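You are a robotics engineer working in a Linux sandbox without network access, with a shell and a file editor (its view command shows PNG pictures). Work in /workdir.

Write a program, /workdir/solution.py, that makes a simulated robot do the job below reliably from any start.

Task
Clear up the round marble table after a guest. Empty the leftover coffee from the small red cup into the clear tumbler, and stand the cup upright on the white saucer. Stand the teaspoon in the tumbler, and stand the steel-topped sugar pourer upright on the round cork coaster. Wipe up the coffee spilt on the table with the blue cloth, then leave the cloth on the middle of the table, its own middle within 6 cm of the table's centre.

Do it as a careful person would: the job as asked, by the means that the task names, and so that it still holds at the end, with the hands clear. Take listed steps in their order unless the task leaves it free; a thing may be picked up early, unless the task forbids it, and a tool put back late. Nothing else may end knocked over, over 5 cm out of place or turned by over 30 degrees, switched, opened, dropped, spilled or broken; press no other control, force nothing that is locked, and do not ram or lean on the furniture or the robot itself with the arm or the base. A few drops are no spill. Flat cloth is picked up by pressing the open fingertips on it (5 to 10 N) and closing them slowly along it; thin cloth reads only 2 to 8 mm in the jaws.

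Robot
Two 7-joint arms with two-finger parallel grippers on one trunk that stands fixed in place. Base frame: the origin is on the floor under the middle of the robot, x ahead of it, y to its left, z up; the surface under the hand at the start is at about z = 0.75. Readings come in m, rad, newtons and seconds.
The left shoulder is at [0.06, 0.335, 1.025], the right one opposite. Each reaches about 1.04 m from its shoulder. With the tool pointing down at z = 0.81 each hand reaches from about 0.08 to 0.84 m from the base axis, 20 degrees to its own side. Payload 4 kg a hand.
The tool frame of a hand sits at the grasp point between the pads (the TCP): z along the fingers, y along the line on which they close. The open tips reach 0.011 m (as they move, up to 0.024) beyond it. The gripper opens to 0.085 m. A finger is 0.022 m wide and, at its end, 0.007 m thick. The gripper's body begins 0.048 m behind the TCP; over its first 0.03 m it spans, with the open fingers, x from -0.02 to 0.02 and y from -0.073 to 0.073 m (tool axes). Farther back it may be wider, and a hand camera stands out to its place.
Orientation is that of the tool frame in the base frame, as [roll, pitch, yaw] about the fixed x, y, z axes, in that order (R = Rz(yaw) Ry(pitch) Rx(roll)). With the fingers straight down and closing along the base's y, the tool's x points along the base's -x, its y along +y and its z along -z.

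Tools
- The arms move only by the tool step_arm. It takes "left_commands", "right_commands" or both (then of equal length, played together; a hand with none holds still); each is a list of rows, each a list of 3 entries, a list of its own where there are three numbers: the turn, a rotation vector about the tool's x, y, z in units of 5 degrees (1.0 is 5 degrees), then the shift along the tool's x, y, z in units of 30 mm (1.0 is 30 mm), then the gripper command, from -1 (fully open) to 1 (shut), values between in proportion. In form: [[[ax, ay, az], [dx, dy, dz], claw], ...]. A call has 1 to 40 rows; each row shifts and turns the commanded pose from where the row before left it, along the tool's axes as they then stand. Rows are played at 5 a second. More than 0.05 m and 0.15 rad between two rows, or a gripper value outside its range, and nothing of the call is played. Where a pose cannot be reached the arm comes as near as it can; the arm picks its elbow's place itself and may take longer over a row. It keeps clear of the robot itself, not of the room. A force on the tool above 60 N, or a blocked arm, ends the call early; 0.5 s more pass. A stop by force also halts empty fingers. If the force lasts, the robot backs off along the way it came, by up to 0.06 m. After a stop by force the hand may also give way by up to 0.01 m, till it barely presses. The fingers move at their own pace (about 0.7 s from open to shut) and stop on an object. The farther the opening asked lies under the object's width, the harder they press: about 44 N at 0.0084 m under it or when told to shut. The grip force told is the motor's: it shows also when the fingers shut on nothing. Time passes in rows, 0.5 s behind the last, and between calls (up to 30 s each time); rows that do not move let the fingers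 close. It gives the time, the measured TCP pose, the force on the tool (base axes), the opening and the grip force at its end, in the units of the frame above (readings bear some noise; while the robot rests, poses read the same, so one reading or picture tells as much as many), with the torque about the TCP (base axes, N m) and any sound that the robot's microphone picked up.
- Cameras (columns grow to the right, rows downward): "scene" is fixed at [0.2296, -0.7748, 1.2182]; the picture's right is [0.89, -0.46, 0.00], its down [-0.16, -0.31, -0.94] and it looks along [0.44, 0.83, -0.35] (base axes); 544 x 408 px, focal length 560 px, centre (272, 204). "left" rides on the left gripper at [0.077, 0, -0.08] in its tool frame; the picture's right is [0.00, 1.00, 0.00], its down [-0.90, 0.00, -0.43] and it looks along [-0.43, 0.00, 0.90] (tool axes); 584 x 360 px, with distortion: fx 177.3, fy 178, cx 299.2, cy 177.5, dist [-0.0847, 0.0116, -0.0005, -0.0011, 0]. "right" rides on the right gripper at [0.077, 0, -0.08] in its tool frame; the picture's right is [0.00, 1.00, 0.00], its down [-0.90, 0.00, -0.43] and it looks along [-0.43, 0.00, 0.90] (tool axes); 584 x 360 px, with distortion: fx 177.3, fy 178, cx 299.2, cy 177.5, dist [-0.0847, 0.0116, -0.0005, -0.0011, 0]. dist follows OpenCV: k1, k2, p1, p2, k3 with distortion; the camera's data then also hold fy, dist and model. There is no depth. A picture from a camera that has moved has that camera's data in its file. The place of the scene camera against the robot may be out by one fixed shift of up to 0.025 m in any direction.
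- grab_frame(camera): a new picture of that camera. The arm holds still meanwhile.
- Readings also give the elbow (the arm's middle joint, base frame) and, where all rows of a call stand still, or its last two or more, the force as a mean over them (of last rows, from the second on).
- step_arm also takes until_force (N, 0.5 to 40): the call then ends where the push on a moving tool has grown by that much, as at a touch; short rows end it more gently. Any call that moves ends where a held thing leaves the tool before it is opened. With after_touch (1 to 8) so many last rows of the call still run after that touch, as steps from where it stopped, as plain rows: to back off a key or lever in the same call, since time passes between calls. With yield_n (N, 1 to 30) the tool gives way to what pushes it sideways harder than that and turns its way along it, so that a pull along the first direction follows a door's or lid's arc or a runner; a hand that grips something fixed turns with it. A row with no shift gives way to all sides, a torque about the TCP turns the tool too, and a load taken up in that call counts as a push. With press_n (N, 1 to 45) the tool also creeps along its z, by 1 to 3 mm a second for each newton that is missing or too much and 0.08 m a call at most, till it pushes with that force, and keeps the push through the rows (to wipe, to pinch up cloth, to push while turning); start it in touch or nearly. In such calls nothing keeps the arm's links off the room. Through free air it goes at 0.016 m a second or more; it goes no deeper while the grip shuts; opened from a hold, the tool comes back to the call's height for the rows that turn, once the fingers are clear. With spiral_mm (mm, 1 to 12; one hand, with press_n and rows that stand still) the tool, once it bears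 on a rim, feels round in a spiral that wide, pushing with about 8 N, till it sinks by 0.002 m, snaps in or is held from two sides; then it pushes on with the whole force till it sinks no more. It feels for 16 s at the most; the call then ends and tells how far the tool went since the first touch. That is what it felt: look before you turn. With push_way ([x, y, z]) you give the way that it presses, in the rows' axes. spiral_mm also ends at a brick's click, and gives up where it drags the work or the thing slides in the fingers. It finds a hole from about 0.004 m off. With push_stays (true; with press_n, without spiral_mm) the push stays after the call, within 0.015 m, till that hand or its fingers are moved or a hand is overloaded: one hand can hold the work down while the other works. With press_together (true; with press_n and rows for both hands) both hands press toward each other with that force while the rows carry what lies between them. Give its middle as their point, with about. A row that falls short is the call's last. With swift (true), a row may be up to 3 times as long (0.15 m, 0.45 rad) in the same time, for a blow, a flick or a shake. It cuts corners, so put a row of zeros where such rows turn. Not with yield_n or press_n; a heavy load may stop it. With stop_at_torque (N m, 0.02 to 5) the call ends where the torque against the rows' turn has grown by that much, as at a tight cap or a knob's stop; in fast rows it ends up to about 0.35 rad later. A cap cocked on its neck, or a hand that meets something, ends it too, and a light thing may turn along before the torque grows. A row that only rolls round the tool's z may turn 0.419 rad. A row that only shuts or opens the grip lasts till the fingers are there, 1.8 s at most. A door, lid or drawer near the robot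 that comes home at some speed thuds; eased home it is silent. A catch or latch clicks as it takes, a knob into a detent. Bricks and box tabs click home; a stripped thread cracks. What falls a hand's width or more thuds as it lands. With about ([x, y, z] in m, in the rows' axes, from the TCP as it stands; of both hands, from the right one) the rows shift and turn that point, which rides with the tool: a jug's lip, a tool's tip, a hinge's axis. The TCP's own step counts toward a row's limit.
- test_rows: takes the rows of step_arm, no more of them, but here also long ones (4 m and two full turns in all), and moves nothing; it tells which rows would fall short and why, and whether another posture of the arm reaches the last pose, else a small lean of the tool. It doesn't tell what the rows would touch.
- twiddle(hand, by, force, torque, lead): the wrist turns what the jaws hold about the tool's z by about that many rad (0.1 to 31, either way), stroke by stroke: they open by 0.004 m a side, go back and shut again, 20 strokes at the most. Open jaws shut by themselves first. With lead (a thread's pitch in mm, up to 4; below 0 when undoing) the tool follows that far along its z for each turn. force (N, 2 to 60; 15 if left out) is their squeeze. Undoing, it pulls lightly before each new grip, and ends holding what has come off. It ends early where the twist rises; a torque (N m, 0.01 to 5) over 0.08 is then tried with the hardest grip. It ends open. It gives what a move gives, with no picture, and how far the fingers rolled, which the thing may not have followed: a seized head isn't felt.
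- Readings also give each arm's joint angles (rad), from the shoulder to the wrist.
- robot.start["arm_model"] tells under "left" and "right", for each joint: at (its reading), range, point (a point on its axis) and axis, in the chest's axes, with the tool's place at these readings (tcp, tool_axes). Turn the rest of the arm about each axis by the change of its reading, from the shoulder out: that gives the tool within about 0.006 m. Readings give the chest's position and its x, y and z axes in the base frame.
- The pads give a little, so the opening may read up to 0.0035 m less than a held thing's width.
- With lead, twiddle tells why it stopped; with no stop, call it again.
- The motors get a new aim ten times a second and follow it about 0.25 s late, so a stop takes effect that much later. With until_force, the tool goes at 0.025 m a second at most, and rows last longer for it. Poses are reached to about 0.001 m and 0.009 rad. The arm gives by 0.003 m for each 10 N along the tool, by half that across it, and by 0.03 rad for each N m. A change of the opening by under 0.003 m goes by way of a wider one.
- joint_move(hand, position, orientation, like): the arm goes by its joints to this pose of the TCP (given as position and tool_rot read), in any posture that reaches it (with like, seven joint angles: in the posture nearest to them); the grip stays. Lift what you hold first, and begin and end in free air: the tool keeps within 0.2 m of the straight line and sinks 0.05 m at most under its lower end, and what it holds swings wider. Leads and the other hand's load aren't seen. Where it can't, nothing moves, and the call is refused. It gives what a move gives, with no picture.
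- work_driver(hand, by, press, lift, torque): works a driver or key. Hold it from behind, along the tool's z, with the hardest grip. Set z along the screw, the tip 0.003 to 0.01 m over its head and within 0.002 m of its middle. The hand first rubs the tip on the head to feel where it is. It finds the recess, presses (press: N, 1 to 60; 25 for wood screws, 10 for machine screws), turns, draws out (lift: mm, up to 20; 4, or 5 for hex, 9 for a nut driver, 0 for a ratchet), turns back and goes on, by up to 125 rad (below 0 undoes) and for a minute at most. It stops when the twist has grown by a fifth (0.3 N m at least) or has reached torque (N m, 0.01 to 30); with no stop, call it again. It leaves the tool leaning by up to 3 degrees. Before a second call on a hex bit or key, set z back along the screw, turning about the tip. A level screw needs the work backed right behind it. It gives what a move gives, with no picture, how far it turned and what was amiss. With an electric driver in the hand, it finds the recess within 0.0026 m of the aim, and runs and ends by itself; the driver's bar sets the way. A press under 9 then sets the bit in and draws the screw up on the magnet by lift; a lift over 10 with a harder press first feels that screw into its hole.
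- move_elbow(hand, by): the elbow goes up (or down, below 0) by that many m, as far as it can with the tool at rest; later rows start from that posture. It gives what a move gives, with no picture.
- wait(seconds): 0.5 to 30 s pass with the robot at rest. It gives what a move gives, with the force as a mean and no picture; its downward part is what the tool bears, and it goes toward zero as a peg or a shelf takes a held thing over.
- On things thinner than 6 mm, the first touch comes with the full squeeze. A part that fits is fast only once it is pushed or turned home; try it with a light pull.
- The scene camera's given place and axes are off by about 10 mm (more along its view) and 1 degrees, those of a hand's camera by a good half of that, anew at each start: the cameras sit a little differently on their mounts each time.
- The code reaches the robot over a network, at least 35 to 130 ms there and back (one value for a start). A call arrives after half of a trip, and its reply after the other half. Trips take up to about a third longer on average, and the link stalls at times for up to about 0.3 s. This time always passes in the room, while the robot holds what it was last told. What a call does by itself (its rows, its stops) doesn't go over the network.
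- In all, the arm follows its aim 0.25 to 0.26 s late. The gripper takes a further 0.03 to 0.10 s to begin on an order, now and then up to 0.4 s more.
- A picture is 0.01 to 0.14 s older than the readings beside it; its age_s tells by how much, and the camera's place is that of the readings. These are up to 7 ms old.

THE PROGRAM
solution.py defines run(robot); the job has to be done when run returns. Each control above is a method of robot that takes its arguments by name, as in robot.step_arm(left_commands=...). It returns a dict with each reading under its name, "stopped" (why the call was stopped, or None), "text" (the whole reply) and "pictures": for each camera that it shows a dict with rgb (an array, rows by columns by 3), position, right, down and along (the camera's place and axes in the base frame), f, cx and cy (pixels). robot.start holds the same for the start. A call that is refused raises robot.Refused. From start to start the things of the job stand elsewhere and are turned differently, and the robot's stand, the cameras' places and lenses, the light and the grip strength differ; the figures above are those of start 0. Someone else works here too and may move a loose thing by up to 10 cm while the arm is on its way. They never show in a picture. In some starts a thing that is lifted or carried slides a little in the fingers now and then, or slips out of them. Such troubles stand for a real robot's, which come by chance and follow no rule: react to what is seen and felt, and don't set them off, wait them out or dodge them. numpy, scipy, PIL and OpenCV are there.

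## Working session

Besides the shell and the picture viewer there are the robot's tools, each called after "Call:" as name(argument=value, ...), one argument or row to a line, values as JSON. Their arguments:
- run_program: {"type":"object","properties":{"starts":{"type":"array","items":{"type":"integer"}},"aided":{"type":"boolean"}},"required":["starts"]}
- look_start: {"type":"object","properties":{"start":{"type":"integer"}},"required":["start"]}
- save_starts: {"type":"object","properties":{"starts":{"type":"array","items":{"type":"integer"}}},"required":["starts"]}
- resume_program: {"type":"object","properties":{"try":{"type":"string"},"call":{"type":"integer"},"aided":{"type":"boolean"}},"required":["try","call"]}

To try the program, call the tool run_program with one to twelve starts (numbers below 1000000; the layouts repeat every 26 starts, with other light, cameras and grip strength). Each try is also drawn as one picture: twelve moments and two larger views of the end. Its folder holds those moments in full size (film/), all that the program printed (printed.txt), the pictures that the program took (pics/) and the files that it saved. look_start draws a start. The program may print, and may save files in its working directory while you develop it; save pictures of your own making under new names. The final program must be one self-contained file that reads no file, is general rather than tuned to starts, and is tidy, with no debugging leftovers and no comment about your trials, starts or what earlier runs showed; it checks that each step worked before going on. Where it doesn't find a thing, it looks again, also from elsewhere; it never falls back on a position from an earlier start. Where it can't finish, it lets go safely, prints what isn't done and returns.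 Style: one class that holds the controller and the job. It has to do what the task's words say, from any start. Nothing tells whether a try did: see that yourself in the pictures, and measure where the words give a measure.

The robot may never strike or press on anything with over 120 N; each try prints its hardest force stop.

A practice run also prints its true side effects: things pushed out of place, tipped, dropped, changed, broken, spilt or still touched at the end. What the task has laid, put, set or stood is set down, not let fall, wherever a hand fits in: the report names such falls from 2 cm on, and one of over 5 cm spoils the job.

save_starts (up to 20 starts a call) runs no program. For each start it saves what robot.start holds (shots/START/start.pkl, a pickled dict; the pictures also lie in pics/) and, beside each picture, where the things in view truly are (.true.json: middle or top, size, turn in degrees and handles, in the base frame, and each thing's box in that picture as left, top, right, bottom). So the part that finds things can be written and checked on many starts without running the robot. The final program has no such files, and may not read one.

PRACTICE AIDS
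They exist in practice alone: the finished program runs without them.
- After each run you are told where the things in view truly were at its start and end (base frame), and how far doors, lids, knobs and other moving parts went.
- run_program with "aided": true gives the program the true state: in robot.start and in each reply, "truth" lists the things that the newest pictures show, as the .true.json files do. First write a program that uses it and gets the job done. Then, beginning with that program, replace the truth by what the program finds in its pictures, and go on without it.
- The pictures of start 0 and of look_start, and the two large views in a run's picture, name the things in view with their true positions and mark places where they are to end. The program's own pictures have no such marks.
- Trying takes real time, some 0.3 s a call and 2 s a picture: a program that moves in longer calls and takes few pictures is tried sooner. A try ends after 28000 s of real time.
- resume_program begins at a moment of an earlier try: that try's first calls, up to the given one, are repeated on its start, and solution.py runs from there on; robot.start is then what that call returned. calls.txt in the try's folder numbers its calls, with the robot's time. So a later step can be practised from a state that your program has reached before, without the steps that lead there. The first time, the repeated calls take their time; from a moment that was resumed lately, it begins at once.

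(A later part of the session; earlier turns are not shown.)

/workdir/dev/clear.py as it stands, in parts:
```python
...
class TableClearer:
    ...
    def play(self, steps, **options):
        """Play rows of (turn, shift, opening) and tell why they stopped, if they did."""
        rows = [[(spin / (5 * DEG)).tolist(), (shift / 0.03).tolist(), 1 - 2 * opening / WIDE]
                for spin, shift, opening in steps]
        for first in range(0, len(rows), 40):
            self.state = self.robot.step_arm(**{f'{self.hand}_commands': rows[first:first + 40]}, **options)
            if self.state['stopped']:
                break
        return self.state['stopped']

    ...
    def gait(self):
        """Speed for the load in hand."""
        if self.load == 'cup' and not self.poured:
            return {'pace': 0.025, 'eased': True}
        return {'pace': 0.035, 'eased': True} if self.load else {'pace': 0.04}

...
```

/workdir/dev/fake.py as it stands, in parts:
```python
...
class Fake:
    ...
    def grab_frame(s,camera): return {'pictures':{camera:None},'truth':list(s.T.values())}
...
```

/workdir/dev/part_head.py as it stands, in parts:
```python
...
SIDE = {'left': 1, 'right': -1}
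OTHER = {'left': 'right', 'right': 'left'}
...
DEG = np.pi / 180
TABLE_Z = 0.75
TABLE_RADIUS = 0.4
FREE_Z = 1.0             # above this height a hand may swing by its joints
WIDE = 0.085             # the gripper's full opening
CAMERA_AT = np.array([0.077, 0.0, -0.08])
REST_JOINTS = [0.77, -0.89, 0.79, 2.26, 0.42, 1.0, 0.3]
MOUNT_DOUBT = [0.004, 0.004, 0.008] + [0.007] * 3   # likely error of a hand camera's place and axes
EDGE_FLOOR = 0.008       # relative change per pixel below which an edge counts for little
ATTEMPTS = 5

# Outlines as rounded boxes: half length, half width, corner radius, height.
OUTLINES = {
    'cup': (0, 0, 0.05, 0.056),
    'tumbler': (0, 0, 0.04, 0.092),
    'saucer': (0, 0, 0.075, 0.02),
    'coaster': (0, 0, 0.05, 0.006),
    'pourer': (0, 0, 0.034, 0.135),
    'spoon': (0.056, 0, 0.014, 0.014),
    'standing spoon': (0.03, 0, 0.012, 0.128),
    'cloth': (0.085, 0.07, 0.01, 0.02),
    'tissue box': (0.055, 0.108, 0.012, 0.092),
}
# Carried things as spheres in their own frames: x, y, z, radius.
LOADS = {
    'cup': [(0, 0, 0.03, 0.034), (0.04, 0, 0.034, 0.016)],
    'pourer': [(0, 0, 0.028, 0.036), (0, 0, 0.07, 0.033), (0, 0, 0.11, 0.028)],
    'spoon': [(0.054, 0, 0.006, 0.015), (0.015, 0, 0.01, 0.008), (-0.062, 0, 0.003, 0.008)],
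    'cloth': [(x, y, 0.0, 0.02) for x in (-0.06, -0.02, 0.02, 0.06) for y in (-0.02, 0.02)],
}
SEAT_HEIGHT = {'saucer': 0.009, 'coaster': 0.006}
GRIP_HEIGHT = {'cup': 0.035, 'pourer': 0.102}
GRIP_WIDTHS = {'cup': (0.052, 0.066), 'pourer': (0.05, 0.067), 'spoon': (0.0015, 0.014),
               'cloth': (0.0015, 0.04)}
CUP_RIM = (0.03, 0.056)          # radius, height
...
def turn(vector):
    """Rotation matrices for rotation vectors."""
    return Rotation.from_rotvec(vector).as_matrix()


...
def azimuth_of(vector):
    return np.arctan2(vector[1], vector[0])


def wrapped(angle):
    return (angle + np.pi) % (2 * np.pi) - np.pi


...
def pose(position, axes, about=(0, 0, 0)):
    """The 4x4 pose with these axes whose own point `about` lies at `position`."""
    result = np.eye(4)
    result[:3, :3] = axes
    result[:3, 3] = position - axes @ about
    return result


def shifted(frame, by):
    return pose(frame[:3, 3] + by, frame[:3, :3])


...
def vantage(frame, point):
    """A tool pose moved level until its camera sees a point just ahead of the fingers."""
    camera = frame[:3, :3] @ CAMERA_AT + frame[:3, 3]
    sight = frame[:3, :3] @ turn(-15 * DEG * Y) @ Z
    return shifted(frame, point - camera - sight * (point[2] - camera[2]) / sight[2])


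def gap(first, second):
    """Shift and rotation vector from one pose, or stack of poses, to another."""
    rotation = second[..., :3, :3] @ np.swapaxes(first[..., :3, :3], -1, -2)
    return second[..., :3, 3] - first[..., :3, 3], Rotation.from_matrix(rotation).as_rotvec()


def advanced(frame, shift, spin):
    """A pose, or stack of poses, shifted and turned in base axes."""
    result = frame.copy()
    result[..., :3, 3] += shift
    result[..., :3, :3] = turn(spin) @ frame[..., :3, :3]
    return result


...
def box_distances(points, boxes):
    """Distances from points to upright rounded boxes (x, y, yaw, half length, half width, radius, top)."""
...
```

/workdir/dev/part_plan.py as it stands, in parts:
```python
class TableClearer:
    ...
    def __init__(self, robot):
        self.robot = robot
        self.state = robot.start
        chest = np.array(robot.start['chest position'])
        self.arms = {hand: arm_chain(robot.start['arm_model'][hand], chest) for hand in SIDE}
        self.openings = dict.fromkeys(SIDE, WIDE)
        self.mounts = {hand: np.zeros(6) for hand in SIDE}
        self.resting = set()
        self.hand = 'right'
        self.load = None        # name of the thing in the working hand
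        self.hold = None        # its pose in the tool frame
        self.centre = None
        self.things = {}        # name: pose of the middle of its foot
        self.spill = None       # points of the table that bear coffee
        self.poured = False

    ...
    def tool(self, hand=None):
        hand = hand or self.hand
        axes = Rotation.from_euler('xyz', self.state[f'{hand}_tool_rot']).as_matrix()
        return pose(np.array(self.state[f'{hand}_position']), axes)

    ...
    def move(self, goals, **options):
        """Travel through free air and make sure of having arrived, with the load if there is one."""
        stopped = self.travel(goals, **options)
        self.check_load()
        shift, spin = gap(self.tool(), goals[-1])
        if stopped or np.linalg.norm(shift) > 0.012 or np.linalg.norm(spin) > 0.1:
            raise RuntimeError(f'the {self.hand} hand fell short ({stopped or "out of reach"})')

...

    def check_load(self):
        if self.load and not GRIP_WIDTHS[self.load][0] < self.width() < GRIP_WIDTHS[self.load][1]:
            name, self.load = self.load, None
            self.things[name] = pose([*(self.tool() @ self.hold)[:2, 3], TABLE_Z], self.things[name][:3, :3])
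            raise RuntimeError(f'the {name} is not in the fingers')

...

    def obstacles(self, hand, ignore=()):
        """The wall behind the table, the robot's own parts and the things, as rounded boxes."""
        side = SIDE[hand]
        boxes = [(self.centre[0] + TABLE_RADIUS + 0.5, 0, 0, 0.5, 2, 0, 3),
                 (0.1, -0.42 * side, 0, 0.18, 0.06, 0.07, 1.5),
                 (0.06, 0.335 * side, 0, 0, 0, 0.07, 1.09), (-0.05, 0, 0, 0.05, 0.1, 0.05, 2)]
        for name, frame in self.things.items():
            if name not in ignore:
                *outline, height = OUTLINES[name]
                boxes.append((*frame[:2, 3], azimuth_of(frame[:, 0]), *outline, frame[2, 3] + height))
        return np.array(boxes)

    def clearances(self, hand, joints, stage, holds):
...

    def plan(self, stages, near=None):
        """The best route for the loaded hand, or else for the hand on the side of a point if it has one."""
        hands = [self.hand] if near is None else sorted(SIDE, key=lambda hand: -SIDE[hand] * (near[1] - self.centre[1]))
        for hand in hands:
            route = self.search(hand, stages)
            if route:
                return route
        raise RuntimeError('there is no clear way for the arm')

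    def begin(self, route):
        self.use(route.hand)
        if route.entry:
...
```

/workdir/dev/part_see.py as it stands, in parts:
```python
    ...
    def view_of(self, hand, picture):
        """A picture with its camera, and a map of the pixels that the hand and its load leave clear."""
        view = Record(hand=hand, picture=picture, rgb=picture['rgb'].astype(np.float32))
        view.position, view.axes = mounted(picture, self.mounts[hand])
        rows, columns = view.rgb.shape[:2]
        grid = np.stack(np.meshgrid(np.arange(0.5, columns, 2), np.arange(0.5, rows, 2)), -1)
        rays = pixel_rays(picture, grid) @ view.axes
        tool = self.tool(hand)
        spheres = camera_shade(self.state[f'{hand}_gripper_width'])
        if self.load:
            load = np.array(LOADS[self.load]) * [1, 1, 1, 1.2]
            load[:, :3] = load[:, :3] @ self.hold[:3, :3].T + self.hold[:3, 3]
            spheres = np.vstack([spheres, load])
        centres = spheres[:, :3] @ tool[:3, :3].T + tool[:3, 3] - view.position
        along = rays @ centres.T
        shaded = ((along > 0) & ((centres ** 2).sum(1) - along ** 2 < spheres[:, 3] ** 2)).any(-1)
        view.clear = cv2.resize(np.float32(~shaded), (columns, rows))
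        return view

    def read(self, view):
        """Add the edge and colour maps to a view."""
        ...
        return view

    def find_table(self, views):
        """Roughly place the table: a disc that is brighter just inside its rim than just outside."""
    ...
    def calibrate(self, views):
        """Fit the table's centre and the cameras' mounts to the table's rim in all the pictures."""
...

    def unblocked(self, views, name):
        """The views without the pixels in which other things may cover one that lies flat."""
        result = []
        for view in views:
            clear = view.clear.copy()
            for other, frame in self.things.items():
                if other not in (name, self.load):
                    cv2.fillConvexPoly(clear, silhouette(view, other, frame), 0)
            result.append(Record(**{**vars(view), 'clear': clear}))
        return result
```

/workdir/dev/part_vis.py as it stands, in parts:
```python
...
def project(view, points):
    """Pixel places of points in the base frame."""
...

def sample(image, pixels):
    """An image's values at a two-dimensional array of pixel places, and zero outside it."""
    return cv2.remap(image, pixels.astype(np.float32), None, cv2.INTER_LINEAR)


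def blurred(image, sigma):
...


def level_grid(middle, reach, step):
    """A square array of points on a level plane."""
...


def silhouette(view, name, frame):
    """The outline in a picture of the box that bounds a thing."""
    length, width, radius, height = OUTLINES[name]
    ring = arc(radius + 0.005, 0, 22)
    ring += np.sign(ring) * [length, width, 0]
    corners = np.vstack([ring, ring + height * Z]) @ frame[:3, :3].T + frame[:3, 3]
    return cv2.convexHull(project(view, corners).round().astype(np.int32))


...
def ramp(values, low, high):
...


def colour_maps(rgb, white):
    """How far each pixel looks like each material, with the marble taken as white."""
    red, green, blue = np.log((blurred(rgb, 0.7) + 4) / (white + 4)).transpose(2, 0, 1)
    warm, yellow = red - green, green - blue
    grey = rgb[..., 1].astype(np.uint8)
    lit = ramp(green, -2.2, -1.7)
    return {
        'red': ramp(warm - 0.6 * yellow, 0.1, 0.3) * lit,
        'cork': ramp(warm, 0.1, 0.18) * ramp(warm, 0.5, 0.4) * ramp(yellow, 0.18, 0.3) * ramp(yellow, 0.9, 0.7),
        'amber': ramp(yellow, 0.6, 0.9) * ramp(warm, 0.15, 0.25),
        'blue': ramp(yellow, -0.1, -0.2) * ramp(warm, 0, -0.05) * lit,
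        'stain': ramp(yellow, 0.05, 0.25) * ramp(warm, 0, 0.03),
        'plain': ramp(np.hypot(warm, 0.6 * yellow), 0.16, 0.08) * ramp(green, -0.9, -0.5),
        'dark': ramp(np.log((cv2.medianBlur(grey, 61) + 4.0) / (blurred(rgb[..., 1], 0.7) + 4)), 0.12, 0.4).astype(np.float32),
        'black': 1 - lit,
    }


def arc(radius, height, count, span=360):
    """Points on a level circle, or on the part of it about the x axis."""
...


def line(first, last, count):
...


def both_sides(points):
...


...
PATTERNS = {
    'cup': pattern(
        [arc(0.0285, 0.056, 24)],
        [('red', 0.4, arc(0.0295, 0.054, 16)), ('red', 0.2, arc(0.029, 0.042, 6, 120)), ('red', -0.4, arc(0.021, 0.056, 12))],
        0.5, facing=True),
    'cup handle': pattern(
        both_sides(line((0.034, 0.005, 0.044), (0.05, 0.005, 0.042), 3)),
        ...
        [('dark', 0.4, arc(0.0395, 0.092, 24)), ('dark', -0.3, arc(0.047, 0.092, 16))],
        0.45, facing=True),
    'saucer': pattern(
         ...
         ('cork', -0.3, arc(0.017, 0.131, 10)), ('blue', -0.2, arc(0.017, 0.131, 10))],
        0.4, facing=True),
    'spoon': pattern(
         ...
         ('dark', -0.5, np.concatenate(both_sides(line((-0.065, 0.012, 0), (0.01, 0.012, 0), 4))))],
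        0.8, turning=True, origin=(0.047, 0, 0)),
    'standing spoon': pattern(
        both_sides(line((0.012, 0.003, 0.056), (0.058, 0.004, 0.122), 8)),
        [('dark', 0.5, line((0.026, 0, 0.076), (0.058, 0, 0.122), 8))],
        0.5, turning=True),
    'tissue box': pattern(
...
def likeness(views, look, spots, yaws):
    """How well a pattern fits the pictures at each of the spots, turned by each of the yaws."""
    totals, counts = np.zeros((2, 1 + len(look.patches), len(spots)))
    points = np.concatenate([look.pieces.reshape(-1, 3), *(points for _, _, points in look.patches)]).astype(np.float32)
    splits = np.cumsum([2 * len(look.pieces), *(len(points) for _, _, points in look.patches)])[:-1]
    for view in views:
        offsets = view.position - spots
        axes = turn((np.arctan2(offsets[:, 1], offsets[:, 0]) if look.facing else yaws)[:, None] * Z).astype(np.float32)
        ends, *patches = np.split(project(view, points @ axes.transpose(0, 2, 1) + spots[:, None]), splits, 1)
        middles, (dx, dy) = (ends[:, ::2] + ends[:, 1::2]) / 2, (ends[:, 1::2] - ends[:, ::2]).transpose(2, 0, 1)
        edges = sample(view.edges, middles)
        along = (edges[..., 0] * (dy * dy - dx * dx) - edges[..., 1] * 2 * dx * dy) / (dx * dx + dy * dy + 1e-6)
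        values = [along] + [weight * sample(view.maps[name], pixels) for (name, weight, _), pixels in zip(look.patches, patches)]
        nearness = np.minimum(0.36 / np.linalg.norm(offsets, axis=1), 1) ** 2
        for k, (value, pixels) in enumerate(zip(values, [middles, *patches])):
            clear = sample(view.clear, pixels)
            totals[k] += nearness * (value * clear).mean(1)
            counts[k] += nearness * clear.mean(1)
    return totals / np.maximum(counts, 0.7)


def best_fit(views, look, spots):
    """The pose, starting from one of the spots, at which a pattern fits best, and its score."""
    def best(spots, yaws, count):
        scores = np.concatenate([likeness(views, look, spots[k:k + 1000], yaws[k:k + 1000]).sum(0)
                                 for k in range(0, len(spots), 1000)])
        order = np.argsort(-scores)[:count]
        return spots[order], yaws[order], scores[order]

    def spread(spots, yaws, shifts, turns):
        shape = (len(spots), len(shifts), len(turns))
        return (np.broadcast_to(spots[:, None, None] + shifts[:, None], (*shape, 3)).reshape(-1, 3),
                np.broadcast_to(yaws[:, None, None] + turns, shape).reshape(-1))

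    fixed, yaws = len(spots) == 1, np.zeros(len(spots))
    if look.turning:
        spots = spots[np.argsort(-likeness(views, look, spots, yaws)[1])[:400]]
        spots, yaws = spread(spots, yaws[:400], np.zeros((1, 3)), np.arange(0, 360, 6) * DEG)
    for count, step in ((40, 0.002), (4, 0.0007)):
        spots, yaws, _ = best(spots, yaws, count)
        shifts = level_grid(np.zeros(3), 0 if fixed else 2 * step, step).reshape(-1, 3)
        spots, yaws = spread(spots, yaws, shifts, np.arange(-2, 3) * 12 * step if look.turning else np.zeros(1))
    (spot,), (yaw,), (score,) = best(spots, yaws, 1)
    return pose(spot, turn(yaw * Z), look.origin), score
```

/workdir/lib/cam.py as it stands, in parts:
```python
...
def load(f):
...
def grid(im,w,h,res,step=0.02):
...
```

View /workdir/view/a.png

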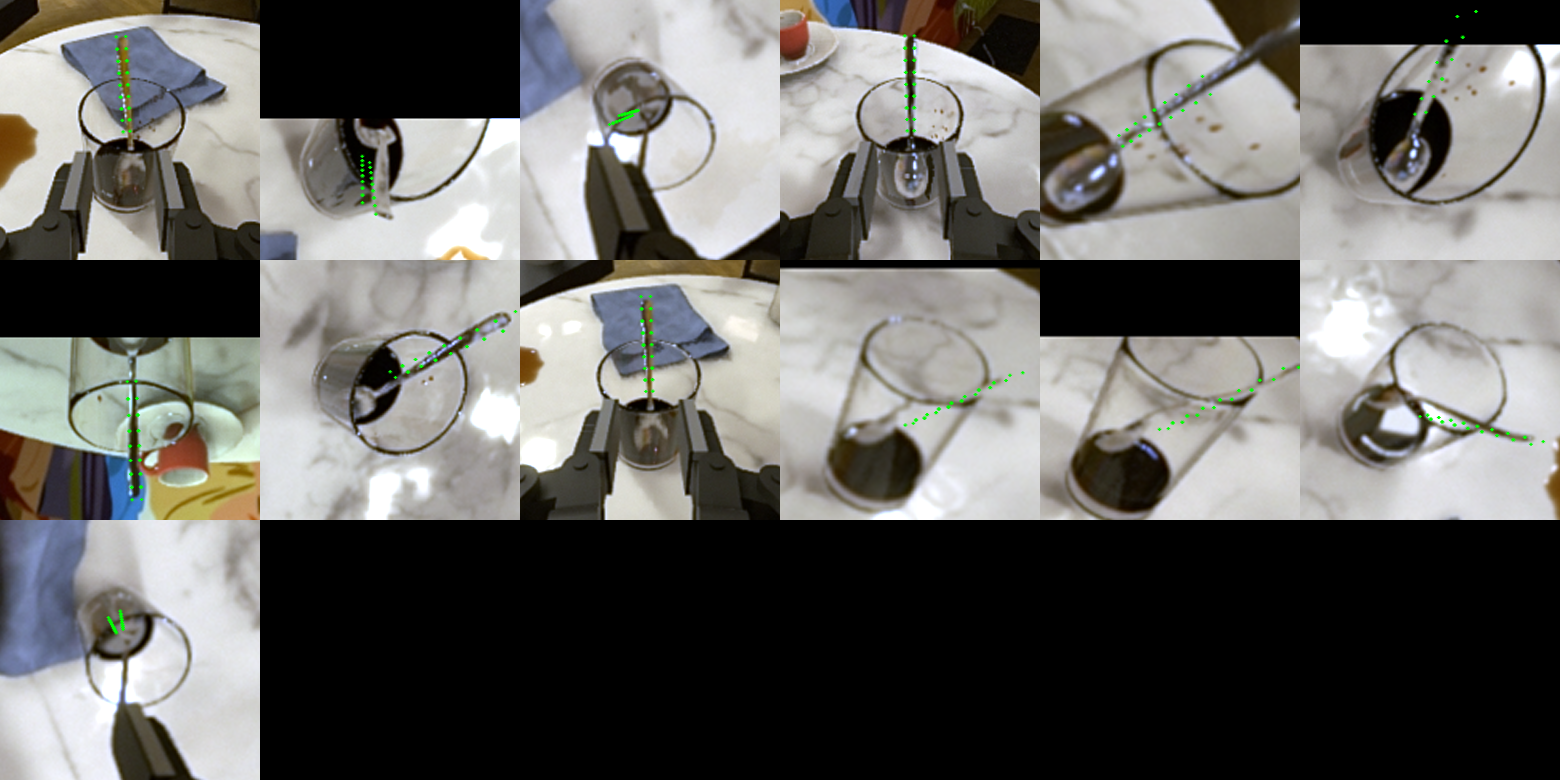

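```bash
cd /workdir; export OMP_NUM_THREADS=1; cp -r dev /tmp/dev_bak1; python - <<'E'
p='dev/part_vis.py';s=open(p).read()
def rep(a,b,n=1):
    global s
    assert s.count(a)>=1,a
    s=s.replace(a,b)
rep("""        'black': 1 - lit,""","""        'black': ramp(rgb[..., 1] / white[1], 0.045, 0.025),""")
rep("(dx * dx + dy * dy + 1e-6)","(dx * dx + dy * dy + 0.5)")
rep("""        nearness = np.minimum(0.36 / np.linalg.norm(offsets, axis=1), 1) ** 2
""","""        weight = nearness(view, spots)
""")
rep("totals[k] += nearness *","totals[k] += weight *")
rep("counts[k] += nearness *","counts[k] += weight *")
rep("""[weight * sample(view.maps[name], pixels) for (name, weight, _), pixels""","""[factor * sample(view.maps[name], pixels) for (name, factor, _), pixels""")
rep('''def sample(image''','''def nearness(view, points):
    """The weight that a view deserves at these points: one close by, less far off."""
    return np.minimum(0.36 / np.linalg.norm(points - view.position, axis=-1), 1) ** 2


def sample(image''')
rep('''def silhouette(view, name, frame):
    """The outline in a picture of the box that bounds a thing."""
    length, width, radius, height = OUTLINES[name]
    ring = arc(radius + 0.005, 0, 22)
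    ring += np.sign(ring) * [length, width, 0]
    corners = np.vstack([ring, ring + height * Z]) @ frame[:3, :3].T + frame[:3, 3]
    return cv2.convexHull(project(view, corners).round().astype(np.int32))
''','''def outline(name, frame):
    """Points round the foot and the top of the box that bounds a thing."""
    length, width, radius, height = OUTLINES[name]
    ring = arc(radius + 0.005, 0, 22)
    ring += np.sign(ring) * [length, width, 0]
    return placed(frame, np.vstack([ring, ring + height * Z]))


def silhouette(view, points):
    """A map of the pixels that a convex body with these corners covers."""
    corners = cv2.convexHull(project(view, points).round().astype(np.int32))
    return cv2.fillConvexPoly(np.zeros_like(view.clear), corners, 1)


def coverage(views, points):
    """How well the views together show a row of points, from zero to one."""
    weights = sum(sample(view.clear, project(view, points[None])) * nearness(view, points) for view in views)
    return np.minimum(weights / 0.7, 1).mean()


def largest_patch(views, material, grid):
    """The points of a level grid that make up the largest patch of a material."""
    total, count = 0, 0
    for view in views:
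        pixels = project(view, grid)
        weights = sample(view.clear, pixels) * nearness(view, grid)
        total, count = total + weights * sample(view.maps[material], pixels), count + weights
    found = blurred(total / np.maximum(count, 0.3), 0.8) > 0.45
    _, labels = cv2.connectedComponents(cv2.dilate(np.uint8(found), np.ones((7, 7))))
    return grid[found & (labels == np.bincount(labels[found], minlength=1).argmax())]
''')
rep("""        0.5, facing=True),
    'cup handle'""","""        0.7, facing=True),
    'cup handle'""")
rep("0.45, facing=True","0.55, facing=True")
rep("        0.55),","        0.6),")
rep("        0.4, facing=True","        0.58, facing=True")
rep("0.8, turning=True, origin","1.45, turning=True, origin")
rep("""        both_sides(line((0.012, 0.003, 0.056), (0.058, 0.004, 0.122), 8)),
        [('dark', 0.5, line((0.026, 0, 0.076), (0.058, 0, 0.122), 8))],
        0.5, turning=True),""","""        both_sides(line((-0.018, 0.002, 0.056), (0.028, 0.0035, 0.122), 8)),
        [('dark', 0.1, line((-0.004, 0, 0.076), (0.028, 0, 0.122), 8))],
        0.5, turning=True, origin=(-0.03, 0, 0)),""")
open(p,'w').write(s)

p='dev/part_head.py';s=open(p).read()
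rep('''def shifted(frame, by):''','''def placed(frame, points):
    """Points given in a frame, in the axes that the frame stands in."""
    return points @ frame[:3, :3].T + frame[:3, 3]


def shifted(frame, by):''')
rep("""    camera = frame[:3, :3] @ CAMERA_AT + frame[:3, 3]
    sight = frame[:3, :3] @ turn(-15 * DEG * Y) @ Z""","""    camera = placed(frame, CAMERA_AT)
    sight = frame[:3, :3] @ turn(-8 * DEG * Y) @ Z""")
rep('''def advanced(''','''def apart(first, second):
    """The level distance between two poses."""
    return np.linalg.norm(first[:2, 3] - second[:2, 3])


def agree(first, second):
    """Whether two sightings of a thing put it in the same place, turned the same way."""
    return apart(first, second) < 0.012 and np.linalg.norm(gap(first, second)[1]) < 14 * DEG


def advanced(''')
rep("""ATTEMPTS = 5
""","""ATTEMPTS = 5
SHOVE = 0.125            # how far from its last place a thing is looked for first
CELL = 0.003             # grid step for patches of cloth and coffee
""")
rep("""    'cup': (0, 0, 0.05, 0.056),
    'tumbler': (0, 0, 0.04, 0.092),
    'saucer': (0, 0, 0.075, 0.02),
    'coaster': (0, 0, 0.05, 0.006),
    'pourer': (0, 0, 0.034, 0.135),
    'spoon': (0.056, 0, 0.014, 0.014),
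    'standing spoon': (0.03, 0, 0.012, 0.128),
    'cloth': (0.085, 0.07, 0.01, 0.02),
    'tissue box': (0.055, 0.108, 0.012, 0.092),
}
""","""    'tissue box': (0.055, 0.108, 0.012, 0.092),
    'tumbler': (0, 0, 0.04, 0.092),
    'cup': (0, 0, 0.05, 0.056),
    'pourer': (0, 0, 0.034, 0.135),
    'cloth': (0.085, 0.07, 0.01, 0.02),
    'coaster': (0, 0, 0.05, 0.006),
    'saucer': (0, 0, 0.075, 0.02),
    'spoon': (0.056, 0, 0.014, 0.014),
    'standing spoon': (0.03, 0, 0.012, 0.128),
}
TALL = ['tissue box', 'tumbler', 'cup', 'pourer']
FLAT = ['cloth', 'coaster', 'saucer', 'spoon']
""")
rep("SEAT_HEIGHT = {'saucer': 0.009, 'coaster': 0.006}","SEAT_HEIGHT = 0.006")
open(p,'w').write(s)

p='dev/part_see.py';s=open(p).read()
s=s[:s.index("    def unblocked(")]
rep("load[:, :3] = load[:, :3] @ self.hold[:3, :3].T + self.hold[:3, 3]","load[:, :3] = placed(self.hold, load[:, :3])")
rep("""        tool = self.tool(hand)
""","")
rep("centres = spheres[:, :3] @ tool[:3, :3].T + tool[:3, 3] - view.position","centres = placed(self.tool(hand), spheres[:, :3]) - view.position")
s+='''    def look(self):
        reply = self.robot.grab_frame(camera=self.hand)
        return self.read(self.view_of(self.hand, reply['pictures'][self.hand]))

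    def look_at(self, point, azimuth, hand):
        """Go high over the table and look at a point, facing about this way."""
        route = self.plan([self.viewing(point, azimuth)], hand)
        self.begin(route)
        self.move(route.legs[0], **self.gait())
        return self.look()

    def look_round(self, point):
        return [self.look_at(point, azimuth * DEG, self.hand) for azimuth in (-55, 0, 55)]

    def scan(self, swivel=0):
        """Views of the whole table, three from each hand."""
        return [self.look_at(self.centre + [ahead, side * aside, 0], side * (azimuth + swivel) * DEG, hand)
                for hand, side in SIDE.items()
                for ahead, aside, azimuth in ((-0.1, 0.19, -90), (0.06, 0.2, 0), (-0.2, 0.15, 0))]

    def unblocked(self, views, name=None):
        """The views cut down to the table top, less the pixels in which other things may cover this one."""
        result = []
        for view in views:
            clear = view.clear * silhouette(view, self.centre + arc(TABLE_RADIUS - 0.004, 0, 90))
            for other, frame in self.things.items():
                if other not in (name, self.load):
                    clear *= 1 - silhouette(view, outline(other, frame))
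            result.append(Record(**{**vars(view), 'clear': clear}))
        return result

    def spots(self, name, reach):
        """Free places on the table to try a thing at: close-set about its last one, and out to some reach."""
        spots = level_grid(self.centre, TABLE_RADIUS, 0.005).reshape(-1, 3)
        spots = spots[np.linalg.norm(spots - self.centre, axis=1) < TABLE_RADIUS - 0.015]
        others = [other for other in self.things if other in TALL and other not in (name, self.load)]
        if name in TALL and others:
            spots = spots[box_distances(spots, self.boxes(others)).min(1) > 0]
        if name not in self.things:
            return spots
        last = placed(self.things[name], PATTERNS[name].origin)
        return np.vstack([spots[np.linalg.norm(spots - last, axis=1) < reach], level_grid(last, 0.012, 0.002).reshape(-1, 3)])

    def fit_cloth(self, views):
        patch = largest_patch(views, 'blue', level_grid(self.centre + 0.008 * Z, TABLE_RADIUS, CELL))
        if len(patch) * CELL ** 2 < 0.004:
            return None
        middle, (length, width), degrees = cv2.minAreaRect(patch[:, :2].astype(np.float32))
        yaw = (degrees + 90 * (width > length)) * DEG
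        last = azimuth_of(self.things.get('cloth', np.eye(4))[:, 0])
        return pose(np.array([*middle, TABLE_Z]), turn((last + wrapped(2 * (yaw - last)) / 2) * Z))

    def fit(self, name, views, reach):
        """The pose at which the views show a thing within some reach of its last place, or None."""
        if name in FLAT:
            views = self.unblocked(views, name)
        if name == 'cloth':
            return self.fit_cloth(views)
        frame = best_fit(views, PATTERNS[name], self.spots(name, reach))
        if name == 'cup' and frame is not None:
            turned = best_fit(views, PATTERNS['cup handle'], frame[None, :3, 3])
            if turned is not None or name not in self.things:
                return turned
            return pose(frame[:3, 3], self.things[name][:3, :3])
        return frame

    def loose(self):
        """The things that should be found standing or lying on their own, the tall ones first."""
        return [name for name in TALL + FLAT
                if name != self.load and not (name == 'spoon' and 'standing spoon' in self.things)]

    def shown(self, name, views):
        """Whether the views have all of a thing's last place in them."""
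        return name in self.things and coverage(views, outline(name, self.things[name])) > 0.9

    def locate(self, views, wanted=()):
        """Find the wanted things anywhere and the others near their places; return the wanted ones not found."""
        missing = []
        for name in self.loose():
            if name in wanted or self.shown(name, views):
                frame = self.fit(name, views, SHOVE)
                if frame is None and name in wanted and name in self.things:
                    frame = self.fit(name, views, np.inf)
                if frame is not None:
                    self.things[name] = frame
                elif name in wanted:
                    missing.append(name)
        return missing

    def seek(self, name):
        """Look for a thing from several sides, first about its last place and then all over the table."""
        if name in self.things and not self.locate(self.look_round(self.things[name][:3, 3]), [name]):
            return
        if self.load or self.locate(self.scan(30), [name]):
            raise RuntimeError(f'the {name} is not to be seen')

    def confirm(self, name, view):
        """Tell whether a close view shows a thing where it should be, and if so refine its pose."""
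        frame = self.fit(name, [view], 0)
        if frame is None or not agree(frame, self.things[name]):
            return False
        self.things[name] = frame
        return True

    def undisturbed(self, view):
        """Whether the things that a view shows whole still stand where they were."""
        frames = {name: self.fit(name, [view], 0) for name in self.loose() if name in TALL and self.shown(name, [view])}
        return all(frame is not None and apart(frame, self.things[name]) < 0.014 for name, frame in frames.items())

    def find_spill(self, views, material, middle, reach):
        patch = largest_patch(self.unblocked(views), material, level_grid(middle, reach, CELL))
        self.spill = patch if len(patch) * CELL ** 2 > 0.0002 else patch[:0]

    def survey(self):
        """Place the table, correct the cameras by its rim, and find the things and the spill."""
        views = [self.view_of(hand, self.robot.start['pictures'][hand]) for hand in SIDE]
        self.find_table(views)
        views = [self.read(view) for view in views] + self.scan()
        self.calibrate(views)
        for again in (True, False):
            missing = self.locate(views, self.loose())
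            self.find_spill(views, 'amber', self.centre, TABLE_RADIUS)
            if not again or (len(self.spill) and not missing):
                break
            views += self.scan(30)

    def cup_is_empty(self):
        """Whether the floor of the held cup shows instead of black coffee."""
        view = self.look()
        floor = placed(self.tool() @ self.hold, np.array([arc(radius, 0.008, 12) for radius in (0.004, 0.008, 0.012)]))
        return sample(view.maps['black'], project(view, floor)).mean() < 0.3
'''
open(p,'w').write(s)
p='dev/part_vis.py';s=open(p).read()
rep("""at which a pattern fits best, and its score.""","""at which a pattern fits best; None if it fits too poorly.""")
rep("return pose(spot, turn(yaw * Z), look.origin), score","return pose(spot, turn(yaw * Z), look.origin) if score >= look.least else None")
open(p,'w').write(s)

p='dev/part_plan.py';s=open(p).read()
rep('''    def obstacles(self, hand, ignore=()):''','''    def boxes(self, names):
        """Things as rounded boxes."""
        return np.array([(*self.things[name][:2, 3], azimuth_of(self.things[name][:, 0]), *OUTLINES[name][:3],
                          self.things[name][2, 3] + OUTLINES[name][3]) for name in names]).reshape(-1, 7)

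    def obstacles(self, hand, ignore):''')
rep("""        for name, frame in self.things.items():
            if name not in ignore:
                *outline, height = OUTLINES[name]
                boxes.append((*frame[:2, 3], azimuth_of(frame[:, 0]), *outline, frame[2, 3] + height))
        return np.array(boxes)
""","""        return np.vstack([boxes, self.boxes(name for name in self.things if name not in ignore)])
""")
rep('''    def plan(self, stages, near=None):
        """The best route for the loaded hand, or else for the hand on the side of a point if it has one."""
        hands = [self.hand] if near is None else sorted(SIDE, key=lambda hand: -SIDE[hand] * (near[1] - self.centre[1]))
        for hand in hands:''','''    def plan(self, stages, preferred=None):
        """The best route for the loaded hand, or else for the preferred one if it has any."""
        for hand in [self.hand] if self.load else [preferred, OTHER[preferred]]:''')
rep('''    def check_load(self):
        if self.load and not GRIP_WIDTHS[self.load][0] < self.width() < GRIP_WIDTHS[self.load][1]:
''','''    def check_load(self):
        """Notice when the fingers have shut on nothing, and note where the load was last."""
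        if self.load and self.width() < EMPTY:
''')
rep("self.spill = None       # points","self.spill = []         # points")
open(p,'w').write(s)
p='dev/part_head.py';s=open(p).read()
rep("""WIDE = 0.085             # the gripper's full opening
""","""WIDE = 0.085             # the gripper's full opening
EMPTY = 0.0015           # fingers nearer than this hold nothing
""")
rep("""'spoon': (0.0015, 0.014),
               'cloth': (0.0015, 0.04)}""","""'spoon': (EMPTY, 0.014), 'cloth': (EMPTY, 0.05)}""")
open(p,'w').write(s)
E
grep -n "slip\|left the\|leaves\|held" runs/010_start9/log.txt | cut -c1-400
```

```text
(no output)
```

```bash
cd /workdir; sed -n 40,56p runs/010_start9/log.txt | sed "s/'//g; s/ q \[[^]]*\]//; s/step_arm //; s/play<//; s/ {}//" | cut -c1-330; cat runs/010_start9/printed.txt
```

```text
31 right 6 touch<clear_spoon {until_force: 3} t 77.1 p [0.489, -0.2025, 0.7739] F [-0.7, -0.4, 0.5] w 0.0279 0.0 stopped in row 6 (right hand): the force on the tool changed by as muc 
32 right 1 clear_spoon t 77.9 p [0.489, -0.2025, 0.7739] F [0.8, 0.4, -0.5] w 0.0279 0.0  
33 picture right snap<grip<clear_spoon []
34 right 1 set_fingers<grip<grip t 79.2 p [0.4889, -0.2023, 0.7744] F [-0.6, 0.9, 1.1] w 0.0084 21.0  
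35 right 8 move<clear_spoon t 81.4 p [0.4883, -0.2025, 0.8643] F [0.3, 0.4, -0.8] w 0.0 16.8  
36 right 1 set_fingers<recover t 82.6 p [0.4884, -0.2024, 0.8644] F [0.6, 1.0, 0.6] w 0.0278 0.2  
37 right 5 recover t 84.2 p [0.4893, -0.2032, 0.9449] F [0.2, -0.5, 0.2] w 0.0278 0.0  
38 right 2 look_over<recover t 85.2 p [0.4891, -0.2033, 0.9981] F [-1.3, -0.1, -0.5] w 0.0278 0.0  
39 picture right snap<look_over<recover [(teaspoon, [0.497, -0.248, 0.758], 36.0, 176)]
40 picture scene snap<look_over<recover []
    plan [grasping_spoon, dipping, leaving] right cost 1.78 direct cpu 1.4 [(-144, 0), (-60, 73), (-60, 73)]
          room margin {}
41 right 1 set_fingers<approach<clear_spoon t 87.7 p [0.4889, -0.2032, 0.9984] F [1.2, -0.2, 0.3] w 0.0278 0.1  
42 right 6 move<approach t 89.4 p [0.5107, -0.2376, 0.8969] F [-0.7, -0.1, 0.9] w 0.0278 0.0  
43 picture right snap<find<approach<clear_spoon []
44 right 5 move<clear_spoon t 91.1 p [0.4771, -0.2634, 0.7877] F [0.2, -0.4, -0.2] w 0.0278 0.0  
45 right 6 touch<clear_spoon {until_force: 3} t 92.9 p [0.4773, -0.2622, 0.7738] F [-0.9, 0.6, 0.2] w 0.0278 0.0 stopped in row 6 (right hand): the force on the tool changed by as muc 
Trouble: the spoon is not in the fingers.
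The table is cleared.
```

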